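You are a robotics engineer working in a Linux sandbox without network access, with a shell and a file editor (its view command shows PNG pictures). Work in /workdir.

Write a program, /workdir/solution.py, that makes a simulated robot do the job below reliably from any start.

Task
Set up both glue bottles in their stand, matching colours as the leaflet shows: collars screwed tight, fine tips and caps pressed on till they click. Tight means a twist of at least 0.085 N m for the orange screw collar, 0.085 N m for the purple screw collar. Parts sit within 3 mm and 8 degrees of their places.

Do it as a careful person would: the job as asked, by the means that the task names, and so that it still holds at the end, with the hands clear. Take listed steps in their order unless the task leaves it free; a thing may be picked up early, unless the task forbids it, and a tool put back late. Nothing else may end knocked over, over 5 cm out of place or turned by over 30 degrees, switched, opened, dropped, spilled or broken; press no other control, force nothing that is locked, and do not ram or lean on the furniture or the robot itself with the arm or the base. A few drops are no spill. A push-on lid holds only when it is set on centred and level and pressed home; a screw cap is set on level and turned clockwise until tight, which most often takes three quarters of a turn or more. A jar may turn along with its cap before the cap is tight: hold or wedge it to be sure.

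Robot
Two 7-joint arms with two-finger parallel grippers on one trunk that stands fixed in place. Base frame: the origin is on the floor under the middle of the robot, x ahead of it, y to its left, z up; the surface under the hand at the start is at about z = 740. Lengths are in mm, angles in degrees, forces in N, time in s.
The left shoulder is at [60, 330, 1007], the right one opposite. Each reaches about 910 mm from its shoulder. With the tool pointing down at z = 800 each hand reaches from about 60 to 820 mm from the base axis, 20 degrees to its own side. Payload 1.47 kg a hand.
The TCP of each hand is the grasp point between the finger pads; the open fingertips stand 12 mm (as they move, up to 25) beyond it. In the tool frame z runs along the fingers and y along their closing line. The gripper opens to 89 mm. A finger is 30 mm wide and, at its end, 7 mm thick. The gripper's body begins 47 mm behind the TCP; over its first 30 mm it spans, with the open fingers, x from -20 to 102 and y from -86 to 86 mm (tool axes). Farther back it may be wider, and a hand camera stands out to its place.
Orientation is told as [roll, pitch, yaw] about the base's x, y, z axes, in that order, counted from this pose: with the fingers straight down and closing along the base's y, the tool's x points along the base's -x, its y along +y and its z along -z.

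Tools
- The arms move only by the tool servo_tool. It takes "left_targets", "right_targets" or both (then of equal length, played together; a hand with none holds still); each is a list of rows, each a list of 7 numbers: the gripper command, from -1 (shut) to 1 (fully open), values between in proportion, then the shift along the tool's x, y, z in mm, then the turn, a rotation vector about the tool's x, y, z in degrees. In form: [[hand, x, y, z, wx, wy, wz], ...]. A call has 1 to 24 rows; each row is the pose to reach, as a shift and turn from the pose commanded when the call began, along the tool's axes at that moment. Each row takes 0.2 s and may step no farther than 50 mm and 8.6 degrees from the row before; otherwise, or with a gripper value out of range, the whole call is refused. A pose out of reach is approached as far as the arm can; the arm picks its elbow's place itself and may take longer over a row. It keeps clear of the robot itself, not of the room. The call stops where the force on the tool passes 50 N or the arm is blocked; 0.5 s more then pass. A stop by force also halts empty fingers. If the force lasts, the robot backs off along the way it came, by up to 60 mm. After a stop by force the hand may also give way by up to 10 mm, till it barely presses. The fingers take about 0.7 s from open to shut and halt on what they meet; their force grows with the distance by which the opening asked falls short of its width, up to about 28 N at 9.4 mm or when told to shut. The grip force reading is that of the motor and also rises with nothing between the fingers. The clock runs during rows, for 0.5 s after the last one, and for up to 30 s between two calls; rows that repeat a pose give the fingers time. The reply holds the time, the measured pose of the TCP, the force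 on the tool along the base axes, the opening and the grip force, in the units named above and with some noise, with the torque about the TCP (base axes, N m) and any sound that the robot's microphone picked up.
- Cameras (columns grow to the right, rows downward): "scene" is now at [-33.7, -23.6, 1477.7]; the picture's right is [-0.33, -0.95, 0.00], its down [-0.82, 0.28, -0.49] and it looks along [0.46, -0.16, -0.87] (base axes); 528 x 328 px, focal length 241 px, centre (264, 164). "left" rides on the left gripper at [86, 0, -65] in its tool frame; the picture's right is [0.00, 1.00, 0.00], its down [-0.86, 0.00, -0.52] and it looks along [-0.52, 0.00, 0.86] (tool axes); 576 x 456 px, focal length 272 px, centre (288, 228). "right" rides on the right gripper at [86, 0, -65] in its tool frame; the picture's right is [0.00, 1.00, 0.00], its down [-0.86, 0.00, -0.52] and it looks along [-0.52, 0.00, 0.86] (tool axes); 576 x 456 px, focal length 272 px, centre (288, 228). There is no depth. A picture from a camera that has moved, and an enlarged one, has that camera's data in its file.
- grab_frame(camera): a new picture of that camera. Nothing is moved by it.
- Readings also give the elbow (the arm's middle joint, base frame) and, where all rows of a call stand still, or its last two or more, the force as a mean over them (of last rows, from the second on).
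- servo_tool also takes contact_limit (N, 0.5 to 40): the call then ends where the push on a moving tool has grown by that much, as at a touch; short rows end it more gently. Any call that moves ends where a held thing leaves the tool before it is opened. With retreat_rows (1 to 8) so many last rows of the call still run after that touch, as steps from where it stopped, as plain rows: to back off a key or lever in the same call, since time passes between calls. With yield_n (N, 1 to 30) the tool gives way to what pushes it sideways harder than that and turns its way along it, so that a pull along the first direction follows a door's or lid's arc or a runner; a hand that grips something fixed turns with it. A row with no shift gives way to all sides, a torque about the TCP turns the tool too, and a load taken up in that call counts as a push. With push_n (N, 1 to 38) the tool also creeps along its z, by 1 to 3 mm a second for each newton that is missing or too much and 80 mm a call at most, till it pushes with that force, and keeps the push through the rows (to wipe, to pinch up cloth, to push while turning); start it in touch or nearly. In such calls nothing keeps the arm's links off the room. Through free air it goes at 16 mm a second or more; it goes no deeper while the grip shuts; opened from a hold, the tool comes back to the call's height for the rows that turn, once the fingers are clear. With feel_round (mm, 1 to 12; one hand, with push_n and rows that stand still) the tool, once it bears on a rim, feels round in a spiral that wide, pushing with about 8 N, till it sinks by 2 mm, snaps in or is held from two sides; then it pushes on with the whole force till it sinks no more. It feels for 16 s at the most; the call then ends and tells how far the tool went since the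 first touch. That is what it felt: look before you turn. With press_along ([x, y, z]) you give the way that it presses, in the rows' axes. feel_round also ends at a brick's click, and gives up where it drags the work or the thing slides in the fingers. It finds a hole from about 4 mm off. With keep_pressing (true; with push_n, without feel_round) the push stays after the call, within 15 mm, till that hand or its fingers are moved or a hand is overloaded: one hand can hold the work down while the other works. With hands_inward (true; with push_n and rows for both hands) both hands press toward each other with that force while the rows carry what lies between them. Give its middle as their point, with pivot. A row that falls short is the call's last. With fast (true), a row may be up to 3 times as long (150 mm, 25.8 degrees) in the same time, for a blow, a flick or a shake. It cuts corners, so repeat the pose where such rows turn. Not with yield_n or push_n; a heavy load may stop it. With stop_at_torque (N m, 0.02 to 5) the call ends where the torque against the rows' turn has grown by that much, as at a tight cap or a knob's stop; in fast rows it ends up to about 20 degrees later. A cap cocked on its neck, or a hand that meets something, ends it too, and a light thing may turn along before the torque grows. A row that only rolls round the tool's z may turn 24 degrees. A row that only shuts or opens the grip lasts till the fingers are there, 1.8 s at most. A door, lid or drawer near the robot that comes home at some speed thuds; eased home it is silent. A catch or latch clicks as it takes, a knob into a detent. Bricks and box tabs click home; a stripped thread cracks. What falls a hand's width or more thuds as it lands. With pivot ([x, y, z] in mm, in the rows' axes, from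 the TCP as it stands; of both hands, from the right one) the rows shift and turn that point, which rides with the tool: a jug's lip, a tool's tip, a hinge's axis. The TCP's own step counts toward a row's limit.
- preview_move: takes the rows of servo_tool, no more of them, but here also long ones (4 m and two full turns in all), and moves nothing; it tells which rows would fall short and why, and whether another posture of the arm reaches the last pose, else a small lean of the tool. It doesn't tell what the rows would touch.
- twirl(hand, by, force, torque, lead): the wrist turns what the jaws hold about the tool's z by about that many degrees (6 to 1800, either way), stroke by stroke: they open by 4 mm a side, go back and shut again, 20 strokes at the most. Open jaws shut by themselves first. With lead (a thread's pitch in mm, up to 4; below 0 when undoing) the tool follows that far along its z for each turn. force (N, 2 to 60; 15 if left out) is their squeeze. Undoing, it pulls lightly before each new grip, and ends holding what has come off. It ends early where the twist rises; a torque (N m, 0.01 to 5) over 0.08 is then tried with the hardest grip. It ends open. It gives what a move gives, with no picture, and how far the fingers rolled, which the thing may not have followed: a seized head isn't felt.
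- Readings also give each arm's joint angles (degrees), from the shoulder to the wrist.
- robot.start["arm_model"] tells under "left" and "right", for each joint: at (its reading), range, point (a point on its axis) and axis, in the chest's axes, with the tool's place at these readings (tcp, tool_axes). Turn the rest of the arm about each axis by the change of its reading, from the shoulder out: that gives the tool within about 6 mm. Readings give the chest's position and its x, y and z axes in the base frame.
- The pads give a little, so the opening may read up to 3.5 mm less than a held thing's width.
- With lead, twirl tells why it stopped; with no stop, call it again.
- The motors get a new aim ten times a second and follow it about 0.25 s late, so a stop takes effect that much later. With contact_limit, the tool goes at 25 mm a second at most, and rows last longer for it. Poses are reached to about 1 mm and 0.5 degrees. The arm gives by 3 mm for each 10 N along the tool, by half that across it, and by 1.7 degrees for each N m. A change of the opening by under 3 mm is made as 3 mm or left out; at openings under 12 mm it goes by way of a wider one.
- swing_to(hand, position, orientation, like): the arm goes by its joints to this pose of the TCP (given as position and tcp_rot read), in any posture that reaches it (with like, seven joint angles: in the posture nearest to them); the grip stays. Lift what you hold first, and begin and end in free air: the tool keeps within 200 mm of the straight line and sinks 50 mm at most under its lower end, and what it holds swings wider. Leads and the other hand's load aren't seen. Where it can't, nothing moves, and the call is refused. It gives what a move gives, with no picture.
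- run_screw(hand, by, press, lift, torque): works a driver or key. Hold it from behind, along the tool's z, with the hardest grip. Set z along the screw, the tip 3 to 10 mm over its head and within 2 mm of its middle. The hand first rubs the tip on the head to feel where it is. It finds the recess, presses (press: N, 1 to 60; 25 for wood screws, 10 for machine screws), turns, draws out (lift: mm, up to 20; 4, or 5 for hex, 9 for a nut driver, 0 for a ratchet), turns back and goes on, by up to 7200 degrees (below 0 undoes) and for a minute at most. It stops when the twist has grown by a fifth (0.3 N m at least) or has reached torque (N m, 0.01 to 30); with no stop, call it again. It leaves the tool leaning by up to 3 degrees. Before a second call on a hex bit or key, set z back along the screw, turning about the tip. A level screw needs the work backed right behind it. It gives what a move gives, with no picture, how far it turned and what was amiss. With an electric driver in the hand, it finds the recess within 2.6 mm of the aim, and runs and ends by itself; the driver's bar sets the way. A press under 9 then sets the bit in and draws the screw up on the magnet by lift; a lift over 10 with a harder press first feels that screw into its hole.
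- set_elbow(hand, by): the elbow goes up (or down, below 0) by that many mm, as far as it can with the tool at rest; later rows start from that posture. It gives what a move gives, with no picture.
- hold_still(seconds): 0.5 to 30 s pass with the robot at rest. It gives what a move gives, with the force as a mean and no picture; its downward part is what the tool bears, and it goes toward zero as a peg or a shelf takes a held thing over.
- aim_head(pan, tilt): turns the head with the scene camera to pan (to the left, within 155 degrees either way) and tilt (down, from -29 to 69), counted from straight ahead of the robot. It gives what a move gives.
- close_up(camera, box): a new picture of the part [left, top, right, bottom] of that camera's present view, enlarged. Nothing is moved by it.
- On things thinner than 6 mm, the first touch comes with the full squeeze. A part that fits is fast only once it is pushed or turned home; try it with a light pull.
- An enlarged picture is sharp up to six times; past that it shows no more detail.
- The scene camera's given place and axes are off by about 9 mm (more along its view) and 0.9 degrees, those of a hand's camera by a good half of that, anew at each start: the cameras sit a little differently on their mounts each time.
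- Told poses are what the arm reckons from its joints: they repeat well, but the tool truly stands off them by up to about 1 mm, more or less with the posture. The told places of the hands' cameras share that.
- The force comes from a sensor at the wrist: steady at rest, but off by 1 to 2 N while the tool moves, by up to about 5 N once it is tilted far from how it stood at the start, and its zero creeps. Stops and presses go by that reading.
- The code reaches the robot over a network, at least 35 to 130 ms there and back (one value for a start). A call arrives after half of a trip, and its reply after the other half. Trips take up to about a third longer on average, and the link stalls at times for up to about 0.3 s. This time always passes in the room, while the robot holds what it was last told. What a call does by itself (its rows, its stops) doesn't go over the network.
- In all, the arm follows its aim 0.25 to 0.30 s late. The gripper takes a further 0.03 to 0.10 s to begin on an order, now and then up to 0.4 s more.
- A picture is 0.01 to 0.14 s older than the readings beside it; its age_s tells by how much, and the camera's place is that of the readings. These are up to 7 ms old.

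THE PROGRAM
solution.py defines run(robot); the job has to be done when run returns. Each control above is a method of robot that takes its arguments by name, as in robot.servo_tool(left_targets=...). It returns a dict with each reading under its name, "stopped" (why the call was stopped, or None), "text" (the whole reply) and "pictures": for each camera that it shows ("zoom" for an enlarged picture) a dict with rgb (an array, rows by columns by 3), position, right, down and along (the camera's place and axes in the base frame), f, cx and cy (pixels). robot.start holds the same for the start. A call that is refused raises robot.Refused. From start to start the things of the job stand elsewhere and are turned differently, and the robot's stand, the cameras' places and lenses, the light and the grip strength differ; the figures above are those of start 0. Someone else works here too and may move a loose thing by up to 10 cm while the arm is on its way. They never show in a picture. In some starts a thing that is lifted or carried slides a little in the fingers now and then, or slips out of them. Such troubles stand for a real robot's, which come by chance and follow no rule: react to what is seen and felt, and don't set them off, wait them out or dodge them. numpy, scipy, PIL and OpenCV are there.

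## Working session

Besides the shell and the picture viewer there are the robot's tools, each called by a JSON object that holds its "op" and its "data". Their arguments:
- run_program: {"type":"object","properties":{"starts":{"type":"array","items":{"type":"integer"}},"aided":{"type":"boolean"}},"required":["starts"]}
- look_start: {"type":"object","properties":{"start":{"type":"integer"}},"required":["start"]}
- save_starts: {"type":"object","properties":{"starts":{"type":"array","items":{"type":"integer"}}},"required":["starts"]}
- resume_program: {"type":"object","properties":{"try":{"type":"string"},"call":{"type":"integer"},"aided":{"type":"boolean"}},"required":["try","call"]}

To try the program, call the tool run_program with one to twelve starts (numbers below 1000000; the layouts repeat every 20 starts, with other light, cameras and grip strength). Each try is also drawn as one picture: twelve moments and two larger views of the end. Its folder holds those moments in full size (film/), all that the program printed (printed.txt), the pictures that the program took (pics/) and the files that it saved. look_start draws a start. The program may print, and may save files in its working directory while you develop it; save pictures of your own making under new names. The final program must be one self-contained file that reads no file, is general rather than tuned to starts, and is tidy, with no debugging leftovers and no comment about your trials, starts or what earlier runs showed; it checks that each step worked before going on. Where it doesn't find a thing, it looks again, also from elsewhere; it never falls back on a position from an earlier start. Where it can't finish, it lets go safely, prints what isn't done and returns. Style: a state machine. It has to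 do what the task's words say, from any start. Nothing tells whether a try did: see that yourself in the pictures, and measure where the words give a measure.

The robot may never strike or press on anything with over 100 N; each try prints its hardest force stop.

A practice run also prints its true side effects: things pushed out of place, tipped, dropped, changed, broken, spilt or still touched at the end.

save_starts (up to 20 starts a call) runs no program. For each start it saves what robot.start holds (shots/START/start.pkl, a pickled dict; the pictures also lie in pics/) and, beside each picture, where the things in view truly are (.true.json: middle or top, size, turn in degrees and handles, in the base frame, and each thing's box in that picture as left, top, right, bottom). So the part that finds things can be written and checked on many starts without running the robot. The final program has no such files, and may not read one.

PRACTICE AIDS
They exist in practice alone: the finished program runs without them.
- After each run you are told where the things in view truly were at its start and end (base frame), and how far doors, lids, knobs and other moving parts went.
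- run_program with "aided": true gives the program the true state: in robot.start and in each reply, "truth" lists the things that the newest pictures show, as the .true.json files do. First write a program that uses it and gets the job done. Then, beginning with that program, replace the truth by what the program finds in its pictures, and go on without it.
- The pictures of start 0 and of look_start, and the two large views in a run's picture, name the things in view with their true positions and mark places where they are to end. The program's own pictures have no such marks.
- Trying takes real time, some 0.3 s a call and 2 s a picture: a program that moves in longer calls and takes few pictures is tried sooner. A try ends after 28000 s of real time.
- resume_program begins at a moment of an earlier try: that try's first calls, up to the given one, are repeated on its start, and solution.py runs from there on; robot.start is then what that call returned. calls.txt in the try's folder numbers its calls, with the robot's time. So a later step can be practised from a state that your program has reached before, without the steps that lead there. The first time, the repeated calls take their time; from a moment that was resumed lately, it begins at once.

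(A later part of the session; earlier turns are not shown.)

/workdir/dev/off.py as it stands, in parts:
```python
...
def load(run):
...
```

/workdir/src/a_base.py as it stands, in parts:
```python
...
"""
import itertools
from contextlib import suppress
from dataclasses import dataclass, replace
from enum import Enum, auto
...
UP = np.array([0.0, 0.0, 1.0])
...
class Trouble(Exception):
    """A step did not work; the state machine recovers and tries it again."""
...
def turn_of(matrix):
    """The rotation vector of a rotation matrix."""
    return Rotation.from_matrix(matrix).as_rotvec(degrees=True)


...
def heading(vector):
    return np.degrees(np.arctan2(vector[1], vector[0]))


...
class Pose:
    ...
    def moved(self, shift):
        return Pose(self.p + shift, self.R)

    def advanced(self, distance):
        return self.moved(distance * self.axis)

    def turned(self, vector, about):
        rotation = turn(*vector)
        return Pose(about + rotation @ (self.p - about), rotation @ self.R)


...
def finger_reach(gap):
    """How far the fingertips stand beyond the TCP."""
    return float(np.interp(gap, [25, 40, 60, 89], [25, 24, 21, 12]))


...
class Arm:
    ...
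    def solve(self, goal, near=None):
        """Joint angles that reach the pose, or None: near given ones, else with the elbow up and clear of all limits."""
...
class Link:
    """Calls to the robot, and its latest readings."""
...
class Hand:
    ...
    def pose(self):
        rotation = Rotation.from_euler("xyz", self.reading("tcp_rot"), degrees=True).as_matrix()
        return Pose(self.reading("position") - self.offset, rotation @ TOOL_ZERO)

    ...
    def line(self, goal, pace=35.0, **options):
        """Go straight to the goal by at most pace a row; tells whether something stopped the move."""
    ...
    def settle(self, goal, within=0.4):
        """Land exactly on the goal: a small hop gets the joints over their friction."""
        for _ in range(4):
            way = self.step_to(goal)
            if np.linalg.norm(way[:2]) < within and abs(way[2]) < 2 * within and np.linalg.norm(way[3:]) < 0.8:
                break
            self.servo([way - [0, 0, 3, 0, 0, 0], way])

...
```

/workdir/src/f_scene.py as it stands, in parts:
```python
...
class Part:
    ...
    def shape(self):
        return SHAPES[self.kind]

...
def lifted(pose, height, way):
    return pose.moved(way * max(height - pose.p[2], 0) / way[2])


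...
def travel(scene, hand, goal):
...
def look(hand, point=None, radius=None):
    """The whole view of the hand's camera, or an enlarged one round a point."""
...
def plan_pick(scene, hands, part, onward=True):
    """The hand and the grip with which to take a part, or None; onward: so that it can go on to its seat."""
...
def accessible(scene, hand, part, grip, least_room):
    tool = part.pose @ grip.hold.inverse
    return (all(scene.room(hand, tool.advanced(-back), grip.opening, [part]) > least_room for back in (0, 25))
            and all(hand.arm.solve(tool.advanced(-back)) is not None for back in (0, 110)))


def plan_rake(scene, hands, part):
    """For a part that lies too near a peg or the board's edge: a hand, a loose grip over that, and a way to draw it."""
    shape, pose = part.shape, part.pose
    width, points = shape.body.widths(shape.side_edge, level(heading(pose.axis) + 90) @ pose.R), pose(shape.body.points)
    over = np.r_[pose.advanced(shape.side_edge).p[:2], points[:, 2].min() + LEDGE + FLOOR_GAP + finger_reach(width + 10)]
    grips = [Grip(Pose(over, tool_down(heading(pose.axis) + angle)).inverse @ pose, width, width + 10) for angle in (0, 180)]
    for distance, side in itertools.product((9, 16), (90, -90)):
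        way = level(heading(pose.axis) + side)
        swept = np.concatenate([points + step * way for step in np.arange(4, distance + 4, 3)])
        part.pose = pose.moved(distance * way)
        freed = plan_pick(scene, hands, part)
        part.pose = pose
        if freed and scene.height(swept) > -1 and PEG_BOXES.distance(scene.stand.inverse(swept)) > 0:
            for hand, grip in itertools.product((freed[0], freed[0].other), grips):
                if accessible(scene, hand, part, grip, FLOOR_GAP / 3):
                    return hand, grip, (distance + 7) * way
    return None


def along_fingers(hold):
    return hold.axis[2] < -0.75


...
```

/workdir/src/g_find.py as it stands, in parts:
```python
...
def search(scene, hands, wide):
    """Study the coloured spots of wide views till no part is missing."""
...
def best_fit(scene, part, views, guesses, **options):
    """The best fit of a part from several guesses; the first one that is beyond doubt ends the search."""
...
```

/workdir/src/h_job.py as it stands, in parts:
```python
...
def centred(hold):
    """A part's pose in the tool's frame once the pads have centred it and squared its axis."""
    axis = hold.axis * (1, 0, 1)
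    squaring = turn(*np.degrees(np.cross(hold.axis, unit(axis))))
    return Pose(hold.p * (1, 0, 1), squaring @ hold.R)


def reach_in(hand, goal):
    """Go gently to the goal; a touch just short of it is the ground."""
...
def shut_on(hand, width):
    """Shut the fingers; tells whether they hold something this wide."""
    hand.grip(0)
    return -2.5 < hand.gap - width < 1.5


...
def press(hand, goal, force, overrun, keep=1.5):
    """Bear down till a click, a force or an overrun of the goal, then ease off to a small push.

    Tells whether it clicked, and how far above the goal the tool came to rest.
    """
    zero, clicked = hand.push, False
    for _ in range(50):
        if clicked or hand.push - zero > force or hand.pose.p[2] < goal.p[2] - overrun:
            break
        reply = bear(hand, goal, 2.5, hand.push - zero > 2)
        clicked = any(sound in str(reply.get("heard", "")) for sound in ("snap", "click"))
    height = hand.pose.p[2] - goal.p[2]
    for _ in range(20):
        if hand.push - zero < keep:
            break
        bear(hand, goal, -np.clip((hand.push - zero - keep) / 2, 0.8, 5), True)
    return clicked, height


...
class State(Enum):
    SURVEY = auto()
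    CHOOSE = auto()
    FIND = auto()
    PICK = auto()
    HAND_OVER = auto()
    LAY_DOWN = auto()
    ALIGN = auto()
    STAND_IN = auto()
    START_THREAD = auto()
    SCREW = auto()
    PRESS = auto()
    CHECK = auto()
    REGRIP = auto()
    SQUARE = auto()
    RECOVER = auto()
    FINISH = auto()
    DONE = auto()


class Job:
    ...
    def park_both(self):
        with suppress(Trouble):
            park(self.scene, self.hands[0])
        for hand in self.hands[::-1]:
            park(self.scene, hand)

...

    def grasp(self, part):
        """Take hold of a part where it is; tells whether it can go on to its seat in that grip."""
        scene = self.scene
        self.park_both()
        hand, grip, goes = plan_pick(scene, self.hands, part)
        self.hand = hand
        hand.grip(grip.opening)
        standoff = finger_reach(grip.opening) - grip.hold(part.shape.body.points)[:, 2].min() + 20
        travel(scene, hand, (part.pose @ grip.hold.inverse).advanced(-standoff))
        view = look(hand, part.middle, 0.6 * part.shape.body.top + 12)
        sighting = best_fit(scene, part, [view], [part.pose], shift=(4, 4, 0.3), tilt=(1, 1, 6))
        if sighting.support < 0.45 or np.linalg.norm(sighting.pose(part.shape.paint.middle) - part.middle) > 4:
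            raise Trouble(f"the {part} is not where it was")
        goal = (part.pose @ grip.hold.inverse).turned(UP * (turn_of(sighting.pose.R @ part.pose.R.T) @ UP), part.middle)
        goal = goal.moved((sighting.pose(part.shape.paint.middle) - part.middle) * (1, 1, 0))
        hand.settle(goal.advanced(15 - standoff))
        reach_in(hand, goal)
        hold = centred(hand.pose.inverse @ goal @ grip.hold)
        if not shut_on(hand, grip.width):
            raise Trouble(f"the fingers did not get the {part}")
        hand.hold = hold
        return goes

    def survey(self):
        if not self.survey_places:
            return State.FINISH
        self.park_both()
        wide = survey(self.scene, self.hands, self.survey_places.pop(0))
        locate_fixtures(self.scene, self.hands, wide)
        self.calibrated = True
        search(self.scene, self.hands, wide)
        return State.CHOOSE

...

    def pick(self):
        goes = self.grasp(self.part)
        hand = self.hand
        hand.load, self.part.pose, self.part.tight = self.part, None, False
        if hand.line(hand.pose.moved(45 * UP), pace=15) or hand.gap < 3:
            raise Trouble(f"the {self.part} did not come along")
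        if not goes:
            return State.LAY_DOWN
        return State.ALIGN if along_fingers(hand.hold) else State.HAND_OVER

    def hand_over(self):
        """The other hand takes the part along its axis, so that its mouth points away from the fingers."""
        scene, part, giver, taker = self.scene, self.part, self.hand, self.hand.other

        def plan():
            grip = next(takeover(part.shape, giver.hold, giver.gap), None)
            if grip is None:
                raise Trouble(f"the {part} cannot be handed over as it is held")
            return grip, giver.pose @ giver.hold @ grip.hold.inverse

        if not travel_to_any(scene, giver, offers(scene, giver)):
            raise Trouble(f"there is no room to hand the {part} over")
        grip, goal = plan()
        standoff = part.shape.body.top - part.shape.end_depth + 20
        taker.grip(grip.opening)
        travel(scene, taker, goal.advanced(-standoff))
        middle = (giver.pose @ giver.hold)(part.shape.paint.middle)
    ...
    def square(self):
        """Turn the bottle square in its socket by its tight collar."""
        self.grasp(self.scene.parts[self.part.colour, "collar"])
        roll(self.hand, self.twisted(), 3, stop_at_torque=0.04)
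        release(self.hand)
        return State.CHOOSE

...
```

```bash
cd /workdir && python - <<'E'
def sub(f,a,b):
    s=open(f).read(); assert s.count(a)==1,(f,a,s.count(a)); open(f,'w').write(s.replace(a,b))
sub('src/f_scene.py','''            and all(hand.arm.solve(tool.advanced(-back)) is not None for back in (0, 110)))''',
'''            and all(hand.arm.solve(pose) is not None for pose in (tool, lifted(tool.advanced(-60), 910, UP))))''')
sub('src/f_scene.py','itertools.product((9, 16), (90, -90))','itertools.product((15, 9), (90, -90))')
sub('src/f_scene.py','(distance + 7) * way','(distance + 5) * way')

sub('src/h_job.py','''    PICK = auto()
''','''    PICK = auto()
    RAKE = auto()
''')
s=open('src/h_job.py').read()
a=s.index('    def grasp(self, part):'); b=s.index('    def survey(self):')
s=s[:a]+'''    def reach_for(self, part, hand, grip):
        """Bring the open fingers round a part, after a last look from just before it."""
        self.hand = hand
        hand.grip(grip.opening)
        standoff = finger_reach(grip.opening) - grip.hold(part.shape.body.points)[:, 2].min() + 20
        travel(self.scene, hand, (part.pose @ grip.hold.inverse).advanced(-standoff))
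        view = look(hand, part.middle, 0.6 * part.shape.body.top + 12)
        seen = best_fit(self.scene, part, [view], [part.pose], shift=(4, 4, 0.3), tilt=(1, 1, 6))
        shift = seen.pose(part.shape.paint.middle) - part.middle
        if seen.support < 0.45 or np.linalg.norm(shift) > 4:
            raise Trouble(f"the {part} is not where it was")
        part.pose = part.pose.turned(UP * turn_of(seen.pose.R @ part.pose.R.T), part.middle).moved(shift * (1, 1, 0))
        goal = part.pose @ grip.hold.inverse
        hand.settle(goal.advanced(15 - standoff))
        reach_in(hand, goal)

    def grasp(self, part, choice):
        if choice is None:
            raise Trouble(f"no grip fits the {part} where it is")
        hand, grip = choice
        self.reach_for(part, hand, grip)
        hand.hold = centred(hand.pose.inverse @ part.pose)
        if not shut_on(hand, grip.width):
            raise Trouble(f"the fingers did not get the {part}")

'''+s[b:]
a=s.index('    def pick(self):'); b=s.index('    def hand_over(self):')
s=s[:a]+'''    def pick(self):
        scene, part = self.scene, self.part
        self.park_both()
        onward = plan_pick(scene, self.hands, part)
        if not onward and plan_rake(scene, self.hands, part):
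            return State.RAKE
        self.grasp(part, onward or plan_pick(scene, self.hands, part, onward=False))
        hand = self.hand
        hand.load, part.pose, part.tight = part, None, False
        if hand.line(hand.pose.moved(45 * UP), pace=15) or hand.gap < 3:
            raise Trouble(f"the {part} did not come along")
        if not onward:
            return State.LAY_DOWN
        return State.ALIGN if along_fingers(hand.hold) else State.HAND_OVER

    def rake(self):
        """Draw the part out of its corner between the open fingers, which also keep it from rolling away."""
        hand, grip, shift = plan_rake(self.scene, self.hands, self.part)
        self.reach_for(self.part, hand, grip)
        hand.line(hand.pose.moved(shift), pace=2, contact_limit=10)
        hand.line(hand.pose.moved(-0.1 * shift), pace=1)
        hand.line(hand.pose.advanced(-60))
        self.part.pose = self.part.pose.moved(0.8 * shift)
        return State.CHOOSE

'''+s[b:]
s=s.replace('''        self.grasp(self.part)
        return State.SCREW''','''        self.park_both()
        self.grasp(self.part, plan_pick(self.scene, self.hands, self.part))
        return State.SCREW''')
s=s.replace('''        self.grasp(self.scene.parts[self.part.colour, "collar"])
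''','''        collar = self.scene.parts[self.part.colour, "collar"]
        self.park_both()
        self.grasp(collar, plan_pick(self.scene, self.hands, collar))
''')
open('src/h_job.py','w').write(s)
E
python t3.py 2>&1 | grep '#\|!!' | cut -c1-330; cat dev/collect1.py; cat dev/e11.py; cat runs/021_start0/printed.txt | head -40
```

```text
_start0  | obo r ln0 r27 L18 | pbo r ln0 r16 L18 | oco r ln0 r27 L10 | pco r ln1 r38 L10 | oti r ln0 r24 L8 | ##RAKE l [-18.04   8.64   0.  ] | pti l ln12 r40 L10 | oca r ln0 r40 L9 | pca l ln12 r40 L8 1s
start44  | obo r ln0 r28 L28 | pbo r ln0 r15 L18 | oco l ln1 r20 L10 | pco r ln1 r40 L10 | oti l ln0 r28 L8 | pti r ln0 r40 L8 | ##RAKE r [-19.65  -3.73   0.  ] | oca r ln0 r9 L9 | pca l ln0 r8 L9 a 2s
_start4  | obo r ln0 r29 L26 | pbo r ln0 r14 L18 | oco l ln1 r20 L10 | pco r ln1 r40 L10 | oti l ln0 r28 L8 | pti r ln0 r40 L8 | ##RAKE r [-19.62  -3.86   0.  ] | oca r ln0 r9 L9 | pca l ln0 r8 L9 a 2s
_start5  | obo l ln0 r40 L28 | pbo l ln12 r22 L32 a | oco l ln1 r27 L10 | pco l ln1 r16 L10 | oti l ln0 r8 L10 a | pti l ln0 r22 L8 | oca r ln0 r40 L9 | ##RAKE r [-19.56   4.15   0.  ] | pca r ln0 r40 L9 1s
start45  | obo l ln0 r40 L28 | pbo l ln12 r24 L32 a | oco l ln0 r28 L10 | pco l ln0 r15 L10 | oti l ln0 r8 L10 a | pti l ln0 r22 L8 | oca r ln0 r40 L9 | ##RAKE r [-19.55   4.2    0.  ] | pca r ln0 r40 L9 1s
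start27  | obo l ln0 r40 L18 | pbo l ln0 r40 L18 | oco l ln1 r40 L10 | pco r ln0 r20 L10 | ##RAKE r [-18.27  -8.13   0.  ] | oti r ln0 r32 L8 | pti r ln0 r8 L8 | ##RAKE l [ 14.74 -13.51   0.  ] | oca l ln12 r40 L10 | pca l ln0 r17 L9 2s
start32  | obo l ln0 r23 L18 | pbo l ln0 r19 L18 | oco r ln1 r22 L10 | pco r ln0 r8 L10 | oti l ln0 r40 L8 | ##RAKE r [ 16.36 -11.5    0.  ] | pti r ln25 r8 L6 | oca l ln0 r40 L9 | pca l ln0 r40 L9 2s
start39  | obo r ln0 r40 L18 | pbo l ln0 r37 L18 | oco r ln0 r40 L10 | pco r ln1 r25 L10 | ##RAKE l [-4.59 19.47  0.  ] | oti l ln0 r8 L8 | pti r ln0 r40 L8 | oca l ln0 r40 L9 a | pca l ln0 r17 L9 2s
def aim(point,az,el,dist):
    R=tool_down(az,CAMERA_DIP-el); cam=Pose(np.zeros(3),R)@CAMERA
    return Pose(np.asarray(point,float)-dist*cam.axis-cam.p,R)
def run(robot):
    L=Link(robot); H={n:Hand(L,n) for n in('left','right')}; log=[]; truth={}
    def shot(h,tag,P=None,rad=None):
        if P is None: r=L('grab_frame',camera=h.name); pic=r['pictures'][h.name]
        else:
            v=(h.pose@CAMERA).inverse(P); u=271.6*v[:2]/v[2]+[288,228]; q=max(271.6*rad/v[2],38)
            box=np.clip([u[0]-q*576/456,u[1]-q,u[0]+q*576/456,u[1]+q],0,[576,456,576,456])
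            r=L('close_up',camera=h.name,box=[int(round(b)) for b in box]); pic=r['pictures']['zoom']
        for t in r['truth']: truth[t['name']]=t
        pic=dict(pic); pic['rgb']=cv2.imencode('.png',pic['rgb'])[1]
        log.append(dict(tag=tag,cam=h.name,pic=pic,readings={k:v for k,v in L.readings.items() if k.startswith(('left_','right_'))},truth=r['truth']))
    def go(h,goal):
        q=h.arm.solve(goal)
        if q is None: print('no ik',h.name,goal.p); return False
        try: h.swing(goal,q)
        except Trouble as e: print(e,h.name,h.pose.p,goal.p,h.joints,q); return False
        return True
    park=lambda h:go(h,Pose(np.array([330,470.*h.side,1020]),tool_down(0)))
    try:
        for h in H.values(): h.grip(0)
        for h in sorted(H.values(),key=lambda h:-h.side*h.pose.p[1]): park(h)
        for h in H.values():
            for hd in (0,-90,90,180)[::1]:
                if go(h,Pose(np.array([440,200.*h.side,1050]),tool_down(hd*h.side))): shot(h,'survey')
            park(h)
        S=np.array(truth['glue bottle stand']['centre'])+[0,0,14.]
        for h in H.values():
            for az,el,d in [(0,65,230),(90,35,260),(90,85,230),(-90,55,200),(-170,50,230)]:
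                if go(h,aim(S,az*h.side,el,d)): shot(h,'stand',S,75)
            for dy in(0,120):
                if go(h,Pose(np.array([S[0]-40,S[1]+dy*h.side,1000]),tool_down(0,-65))): shot(h,'leaflet')
            for n,t in list(truth.items()):
                c=np.array(t['centre'])
                if n.split()[0] in COLOURS and 'foam' not in n and (c[1]>0)==(h.side>0):
                    d=260 if 'bottle' in n else 230
                    for az in(20,110):
                        g=aim(c,az*h.side+(0 if 'bottle' not in n else 70*h.side),CAMERA_DIP,d)
                        if az==20: go(h,Pose(np.r_[g.p[:2],980],g.R))
                        if go(h,g): shot(h,n,c,60 if 'bottle' in n else 36)
                    h.line(h.pose.moved(UP*(980-h.pose.p[2])))
            park(h)
    finally:
        pickle.dump(dict(log=log,truth=truth,start={k:v for k,v in robot.start.items() if k!='pictures'}),open('log.pkl','wb'))
def run(robot):
    g=Rig(robot); g.g['right']=28/44.5-1; g.g['left']=-1
    try: go(g)
    finally: g.save()
def tr(g,word):
    r=g.call('grab_frame',camera='scene')
    print('   T',[(t['name'][:12],t['centre'],t['yaw'],t['tilt']) for t in r['truth'] if any(w in t['name'] for w in word)])
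def go(g):
    h='left'; W=['orange label','orange tall','orange fine']
    R=down(-90,0)
    P=np.array([430.2,-29.9,0]); T=np.array([430,-30,858.])
    g.exact(h,P+[0,0,897],R); g.show(h,'above'); g.shot('right',T,30,tag='side')
    ff=np.zeros(3)
    for i in range(20):
        p,Rc=g.pose(h); e=(P-p)*[1,1,0]*.9
        d=Rc.T@(e+[0,0,-2.5]); w=rv(Rc.T@R)*.5
        g.call('servo_tool',left_targets=[[-1,*d,*w]]*2); g.show(h,'step%d'%i); t=g.reply['text']; F=g.last['left_ft_force'][2]
        if i%3==2: g.shot('right',T,30,tag='F%.0f'%F)
        if 'heard' in t: print({k:v for k,v in g.reply.items() if 'heard' in k}); break
        if F>40: break
    tr(g,W)
    g.grip(h,26); g.move(h,P+[0,0,950]); tr(g,W)
    g.shot('right',T,30,tag='done')
1 above left t 445.2 [430.1, -30.1, 897.3] [0.0, 0.2, -89.9] F [-0.1, 0.6, -0.4] T [-0.11, 0.02, 0.0] gap 14.8 gf 28.0 q [14.7, 15.2, 31.8, 112.4, -9.9, 55.2, 141.4] None []
3 step0 left t 446.3 [430.4, -30.1, 895.0] [0.0, 0.2, -89.8] F [-0.1, 0.5, -0.6] T [-0.08, 0.01, 0.01] gap 14.8 gf 27.8 q [14.7, 15.4, 31.7, 112.5, -10.1, 54.9, 141.6] None []
4 step1 left t 447.3 [430.3, -30.0, 892.1] [-0.1, -0.3, -90.3] F [-0.2, 0.3, 0.0] T [-0.05, -0.01, 0.01] gap 14.8 gf 27.7 q [14.4, 15.5, 31.8, 113.0, -9.7, 54.0, 140.7] None []
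5 step2 left t 448.3 [430.5, -29.7, 889.4] [0.0, 0.2, -89.8] F [-0.1, 0.5, -0.3] T [-0.09, 0.01, 0.01] gap 14.8 gf 27.9 q [14.9, 15.9, 31.5, 112.9, -10.4, 54.1, 141.7] None []
7 step3 left t 449.3 [430.5, -29.5, 886.9] [0.0, 0.2, -89.8] F [-0.1, 0.2, -0.3] T [-0.05, 0.0, 0.01] gap 14.8 gf 28.0 q [14.9, 16.0, 31.5, 113.1, -10.5, 53.7, 141.8] None []
8 step4 left t 450.3 [430.1, -30.4, 885.0] [-0.2, -0.2, -90.3] F [-0.1, 0.5, -0.1] T [-0.08, -0.01, 0.01] gap 14.8 gf 28.4 q [14.7, 16.2, 31.6, 113.4, -10.2, 53.1, 141.0] None []
9 step5 left t 451.3 [430.4, -29.9, 884.6] [0.0, -0.4, -90.3] F [0.1, 0.5, 3.7] T [-0.05, 0.03, 0.01] gap 14.8 gf 27.7 q [14.6, 16.0, 31.5, 113.7, -10.2, 52.7, 141.0] None []
11 step6 left t 452.4 [430.5, -30.6, 884.7] [0.5, 0.0, -89.9] F [-0.7, 1.2, 7.4] T [-0.05, 0.01, 0.01] gap 14.8 gf 27.6 q [15.1, 16.1, 31.3, 113.6, -10.8, 52.7, 142.1] None []
12 step7 left t 453.4 [430.9, -30.6, 884.6] [0.4, -0.1, -89.9] F [-0.6, 1.5, 10.5] T [-0.05, 0.04, 0.01] gap 14.8 gf 27.8 q [15.0, 16.2, 31.3, 113.6, -10.7, 52.7, 141.9] None []
13 step8 left t 454.4 [431.2, -30.5, 883.1] [0.0, 0.0, -90.0] F [-0.6, 1.8, 13.9] T [-0.01, 0.04, 0.01] gap 14.8 gf 28.2 q [15.0, 16.5, 31.3, 113.3, -10.6, 53.0, 141.7] None ['heard: snap']
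{}
   T [('orange label', [431.0, -31.0, 793.0], -98.0, 0), ('orange fine ', [431.0, -31.0, 854.0], 73.0, 0), ('orange tall ', [431.0, -31.0, 862.0], -90.0, 0)]
   T [('orange label', [430.0, -31.0, 793.0], -98.0, 0), ('orange fine ', [430.0, -31.0, 854.0], 72.0, 0), ('orange tall ', [430.0, -31.0, 862.0], -90.0, 0)]
```

```bash
cd /workdir && df -h . | tail -1 && du -sh runs && ls runs/025_start39/pics | head -5 && python - <<'E'
def sub(f,a,b):
    s=open(f).read(); assert s.count(a)==1,(f,a,s.count(a)); open(f,'w').write(s.replace(a,b))
sub('src/h_job.py','''        clicked = any(sound in str(reply.get("heard", "")) for sound in ("snap", "click"))
''','''        clicked = re.search(r"heard:.*(snap|click)", reply["text"]) is not None
''')
sub('src/a_base.py','import itertools\n','import itertools\nimport re\n')
E
cat > dev/hook.py <<'E'


# ==== DEV HOOK (not part of the final program)
import pickle, time, traceback, base64, sys
np.set_printoptions(precision=1, suppress=True, linewidth=220)
DEV = dict(n=0, log=[], states=[], truth={}, t0=time.process_time())
_call = Link.__call__
def _logged(self, control, **a):
    DEV['n'] += 1
    try:
        r = _call(self, control, **a)
    except Trouble as t:
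        DEV['log'].append((DEV['n'], control, a, str(t)))
        print('      #%d REFUSED %s' % (DEV['n'], str(t)[:230]))
        raise
    keep = {k: v for k, v in r.items() if k != 'pictures'}
    keep['pictures'] = {c: {k: v for k, v in p.items() if k != 'rgb'} for c, p in r.get('pictures', {}).items()}
    DEV['log'].append((DEV['n'], control, a, keep))
    for t in r.get('truth', []) or []:
        DEV['truth'][t['name']] = dict(t, n=DEV['n'])
    heard = [l for l in r['text'].split('\n') if l.startswith('heard')]
    if r.get('stopped') or heard:
        print('      #%d %s %s' % (DEV['n'], str(r.get('stopped'))[:150], heard))
    if DEV.get('verbose') and control == 'servo_tool':
        h = 'left' if 'left_targets' in a else 'right'
        print('      #%d %s p%s r%s F%s T%s gap %.1f' % (DEV['n'], h[0], np.array(r[h + '_position']), np.array(r[h + '_tcp_rot']), np.array(r[h + '_ft_force']), r[h + '_torque'], r[h + '_finger_gap']))
    return r
Link.__call__ = _logged
def _true(colour, kind):
    for n, t in DEV['truth'].items():
        if n.startswith(colour) and kind in n and 'foam' not in n and DEV['n'] - t['n'] < 4:
            return t
def _cmp(colour, kind, pose):
    t, c = _true(colour, kind), pose(SHAPES[kind].body.middle)
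    s = 'c%s tilt %.1f hd %.0f' % (c, pose.tilt, heading(pose.R[:, 1]) if pose.tilt < 40 else heading(pose.axis))
    return s + (' | err%s tilt %s yaw %s' % (c - t['centre'], t['tilt'], t['yaw']) if t else '')
_best_fit = best_fit
def best_fit(scene, part, views, guesses, **o):
    s = _best_fit(scene, part, views, guesses, **o)
    print('    #%d %s %s sup %.2f miss %.2f %s' % (DEV['n'], sys._getframe(1).f_code.co_name, part, s.support, s.miss, _cmp(part.colour, part.kind, s.pose)))
    return s
_recognise = recognise
def recognise(colour, *a):
    s = _recognise(colour, *a)
    print('    #%d recog %s %s sup %.2f miss %.2f %s' % (DEV['n'], colour, s.kind, s.support, s.miss, _cmp(colour, s.kind, s.pose)))
    return s
_press = press
def press(*a, **k):
    DEV['verbose'] = True
    try:
        r = _press(*a, **k)
    finally:
        DEV['verbose'] = False
    print('    #%d press -> %s' % (DEV['n'], r))
    return r
_shut_on = shut_on
def shut_on(hand, width):
    r = _shut_on(hand, width)
    print('    #%d shut %s gap %.1f for %.1f' % (DEV['n'], hand.name, hand.gap, width))
    return r
_roll = roll
def roll(hand, angle, *a, **k):
    r = _roll(hand, angle, *a, **k)
    print('    #%d roll %.0f -> %s z %.1f yaw %.0f twist %.3f Fz %.1f' % (DEV['n'], angle, r, hand.pose.p[2], heading(hand.pose.R[:, 1]), hand.twist, hand.push))
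    return r
def _pack(job):
    P = lambda p: p and (p.p, p.R)
    key = lambda p: p and (p.colour, p.kind)
    return dict(stand=P(job.scene.stand), leaflet=P(job.scene.leaflet),
                parts={k: dict(vars(p), pose=P(p.pose)) for k, p in job.scene.parts.items()},
                hands=[dict(mount=P(h.mount), offset=h.offset, wood_tint=h.wood_tint, opening=h.opening, load=key(h.load), hold=P(h.hold)) for h in job.hands],
                job={k: v for k, v in vars(job).items() if k not in ('hands', 'scene', 'part', 'hand')}, part=key(job.part), hand=job.hand and job.hand.name)
def _unpack(job, d):
    P = lambda p: p and Pose(*p)
    job.scene.stand, job.scene.leaflet = P(d['stand']), P(d['leaflet'])
    for k, v in d['parts'].items():
        vars(job.scene.parts[k]).update(v, pose=P(v['pose']))
    for h, v in zip(job.hands, d['hands']):
        vars(h).update(v, mount=P(v['mount']), hold=P(v['hold']), load=job.scene.parts.get(v['load']))
    vars(job).update(d['job'])
    job.part = job.scene.parts.get(d['part'])
    job.hand = {h.name: h for h in job.hands}.get(d['hand'])
def _wrap(state):
    inner = getattr(Job, state.name.lower())
    def method(self):
        if DEV.get('resume'):
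            name, packed = DEV.pop('resume')
            _unpack(self, packed)
            return State[name]
        DEV['states'].append((DEV['n'], state.name, pickle.dumps(_pack(self))))
        if DEV.get('stop') and DEV['stop'](self, state):
            return State.DONE
        if state is not State.CHOOSE:
            print('#%d t%.0f cpu%.0f %s %s %s' % (DEV['n'], self.hands[0].link.readings['time'], time.process_time() - DEV['t0'], state.name, self.part, self.hand and self.hand.name), flush=True)
        return inner(self)
    setattr(Job, state.name.lower(), method)
for _s in State:
    if _s is not State.DONE:
        _wrap(_s)
_run = run
def run(robot):
    try:
        _run(robot)
    except Exception:
        print(traceback.format_exc())
    finally:
        start = {k: v for k, v in robot.start.items() if k != 'pictures'}
        start['pictures'] = {c: dict(p, rgb=np.zeros((*np.shape(p['rgb'])[:2], 0))) for c, p in robot.start.get('pictures', {}).items()}
        pickle.dump(dict(start=start, log=DEV['log'], states=DEV['states']), open('log.pkl', 'wb'))
E
cat > build.py <<'E'
"""build.py [final] | build.py dev [stop-expr] | build.py resume RUN CALL [stop-expr]"""
import sys,glob,pickle,base64
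src=''.join(open(f).read() for f in sorted(glob.glob('src/*.py')))
a=sys.argv[1:]
if a and a[0]!='final':
    src+=open('dev/hook.py').read()
    if a[0]=='resume':
        D=pickle.load(open('runs/%s/log.pkl'%a[1],'rb')); n=int(a[2]); st=[s for s in D['states'] if s[0]==n][-1]
        print('resume at',st[0],st[1])
        src+="DEV['n']=%d\nDEV['resume']=(%r,pickle.loads(base64.b64decode(%r)))\n"%(n,st[1],base64.b64encode(st[2]).decode())
        a=a[2:]
    if len(a)>1: src+="DEV['stop']=lambda job,state: %s\n"%a[1]
compile(src,'solution.py','exec'); open('solution.py','w').write(src); print(len(src.split('\n')),'lines')
E
cp solution.py dev/solution_collector.py; python build.py dev; python -m pyflakes solution.py 2>&1 | head
```

```text
/dev/vda        252G  2.3G   79G   3% /
855M	runs
000_left.json
000_left.png
000_right.json
000_right.png
000_scene.json
1873 lines
python3.13: No module named pyflakes
```

{"op": "run_program", "data": {"starts": [1], "aided": true}}

```text
start 1: the program ran to its end; ended at 1061 s after 700 calls; force stops 0; side effects: none; picture: runs/026_start1/film.png
truly, at the start (base frame, mm): orange label glue bottle middle [541.0, -243.0, 787.0], turned -106.0 degrees; purple label glue bottle middle [533.0, 176.0, 787.0], turned -34.0 degrees; orange screw collar middle [443.0, 68.0, 761.0], turned 45.0 degrees; orange fine tip middle [319.0, -116.0, 756.0], turned -131.0 degrees; orange tall cap middle [491.0, -300.0, 756.0], turned -167.0 degrees; purple screw collar middle [349.0, -386.0, 752.0], turned -125.0 degrees; purple fine tip middle [368.0, -348.0, 756.0], turned 10.0 degrees; purple tall cap middle [455.0, 165.0, 756.0], turned 117.0 degrees; foam sticker f middle [590.0, -573.0, 754.0], turned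 -90.0 degrees; red foam heart middle [587.0, -639.0, 754.0], turned -90.0 degrees; foam sticker p middle [668.0, -573.0, 754.0], turned -90.0 degrees; glue bottle stand middle [480.0, -70.0, 763.0], turned -90.0 degrees; glue parts board middle [445.0, -70.0, 749.0], turned -90.0 degrees; foam sticker c middle [668.0, -639.0, 754.0], turned -90.0 degrees; foam sticker o middle [590.0, -705.0, 754.0], turned -90.0 degrees; foam sticker r middle [746.0, -573.0, 754.0], turned -90.0 degrees
truly, at the end (base frame, mm): orange label glue bottle middle [479.0, -28.0, 793.0], turned 91.0 degrees; purple label glue bottle middle [479.0, -110.0, 793.0], turned -87.0 degrees; orange screw collar middle [479.0, -28.0, 832.0], turned 92.0 degrees; orange fine tip middle [479.0, -28.0, 854.0], turned -14.0 degrees; orange tall cap middle [479.0, -28.0, 862.0], turned -13.0 degrees; purple screw collar middle [479.0, -110.0, 832.0], turned -42.0 degrees; purple fine tip middle [479.0, -110.0, 854.0], turned 164.0 degrees; purple tall cap middle [479.0, -110.0, 862.0], turned 13.0 degrees; foam sticker f middle [590.0, -573.0, 754.0], turned -90.0 degrees; red foam heart middle [587.0, -639.0, 754.0], turned -90.0 degrees; foam sticker o middle [590.0, -705.0, 754.0], turned -90.0 degrees
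01] gap 14.3
      #675 r p[ 479.7 -109.1  886.1] r[ -0.1  -0.1 179.8] F[0.  0.  3.3] T[-0.14, 0.08, 0.01] gap 14.3
      #676 r p[ 479.2 -109.2  886.1] r[  0.2   0.1 179.8] F[-0.4  0.4  6.4] T[-0.14, 0.02, 0.0] gap 14.3
      #677 r p[ 479.1 -109.3  886. ] r[  0.1   0.3 179.8] F[-0.3  0.3 10.6] T[-0.11, 0.04, 0.0] gap 14.3
      #678 r p[ 479.3 -109.3  885.9] r[  0.1   0.4 179.8] F[-1.2 -0.2 14. ] T[-0.13, 0.07, 0.01] gap 14.3
      #679 r p[ 479.5 -109.4  885.8] r[  0.    0.1 179.3] F[-0.6  0.3 16.6] T[-0.13, 0.06, 0.0] gap 14.3
      #680 None ['heard: snap']
      #680 r p[ 479.  -109.8  884.8] r[ -0.1   0.2 179.3] F[-0.6  0.4 19.4] T[-0.08, 0.11, 0.01] gap 14.3
      #681 r p[ 479.  -109.9  884.9] r[ -0.2  -0.2 179.8] F[ 1.3  1.6 11.4] T[-0.09, -0.04, -0.01] gap 14.3
      #682 r p[ 478.6 -109.6  885. ] r[  0.3  -0.3 179.7] F[1.  0.9 4.4] T[-0.04, -0.01, 0.0] gap 14.3
      #683 r p[ 478.9 -109.7  885. ] r[  0.4  -0.5 179.8] F[0.6 1.2 3. ] T[-0.04, 0.02, 0.01] gap 14.3
      #684 r p[ 478.8 -110.   885. ] r[  0.2  -0.4 179.8] F[0.2 1.8 2.6] T[-0.01, 0.02, 0.01] gap 14.3
      #685 r p[ 478.7 -110.1  885.1] r[  0.3  -0.5 179.8] F[0.5 1.3 0.5] T[-0.04, 0.02, 0.01] gap 14.3
    #685 press -> (True, np.float64(-0.2430454151858612))
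#687 t1038 cpu24 CHECK purple cap right
    #693 measure_fitted purple bottle sup 0.88 miss 0.11 c[ 478.5 -109.2  793.6] tilt 0.0 hd 93 | err[-0.5  0.8  0.6] tilt 0 yaw -87.0
    #693 measure_fitted purple collar sup 0.76 miss 0.24 c[ 478.5 -109.3  831.8] tilt 0.1 hd 91 | err[-0.5  0.7 -0.2] tilt 0 yaw -42.0
    #693 measure_fitted purple tip sup 0.84 miss 0.25 c[ 478.4 -109.2  853.9] tilt 0.0 hd 87 | err[-0.6  0.8 -0.1] tilt 0 yaw 164.0
    #693 check purple cap sup 0.97 miss 0.13 c[ 478.5 -109.2  862.1] tilt 0.1 hd 91 | err[-0.5  0.8  0.1] tilt 0 yaw 13.0
the purple cap is in its place
#693 t1047 cpu24 CHECK orange cap right
    #699 measure_fitted orange bottle sup 0.84 miss 0.15 c[479.5 -28.4 793.7] tilt 0.0 hd 90 | err[ 0.5 -0.4  0.7] tilt 0 yaw 91.0
    #699 measure_fitted orange collar sup 0.73 miss 0.26 c[479.5 -28.2 831.9] tilt 0.1 hd 93 | err[ 0.5 -0.2 -0.1] tilt 0 yaw 92.0
    #699 measure_fitted orange tip sup 0.88 miss 0.28 c[479.6 -28.4 854.9] tilt 0.0 hd 91 | err[ 0.6 -0.4  0.9] tilt 0 yaw -14.0
    #699 check orange cap sup 0.96 miss 0.10 c[479.4 -28.4 862.2] tilt 0.2 hd 90 | err[ 0.4 -0.4  0.2] tilt 0 yaw -13.0
the orange cap is in its place
#699 t1057 cpu25 FINISH orange cap right
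both glue bottles are set up
```

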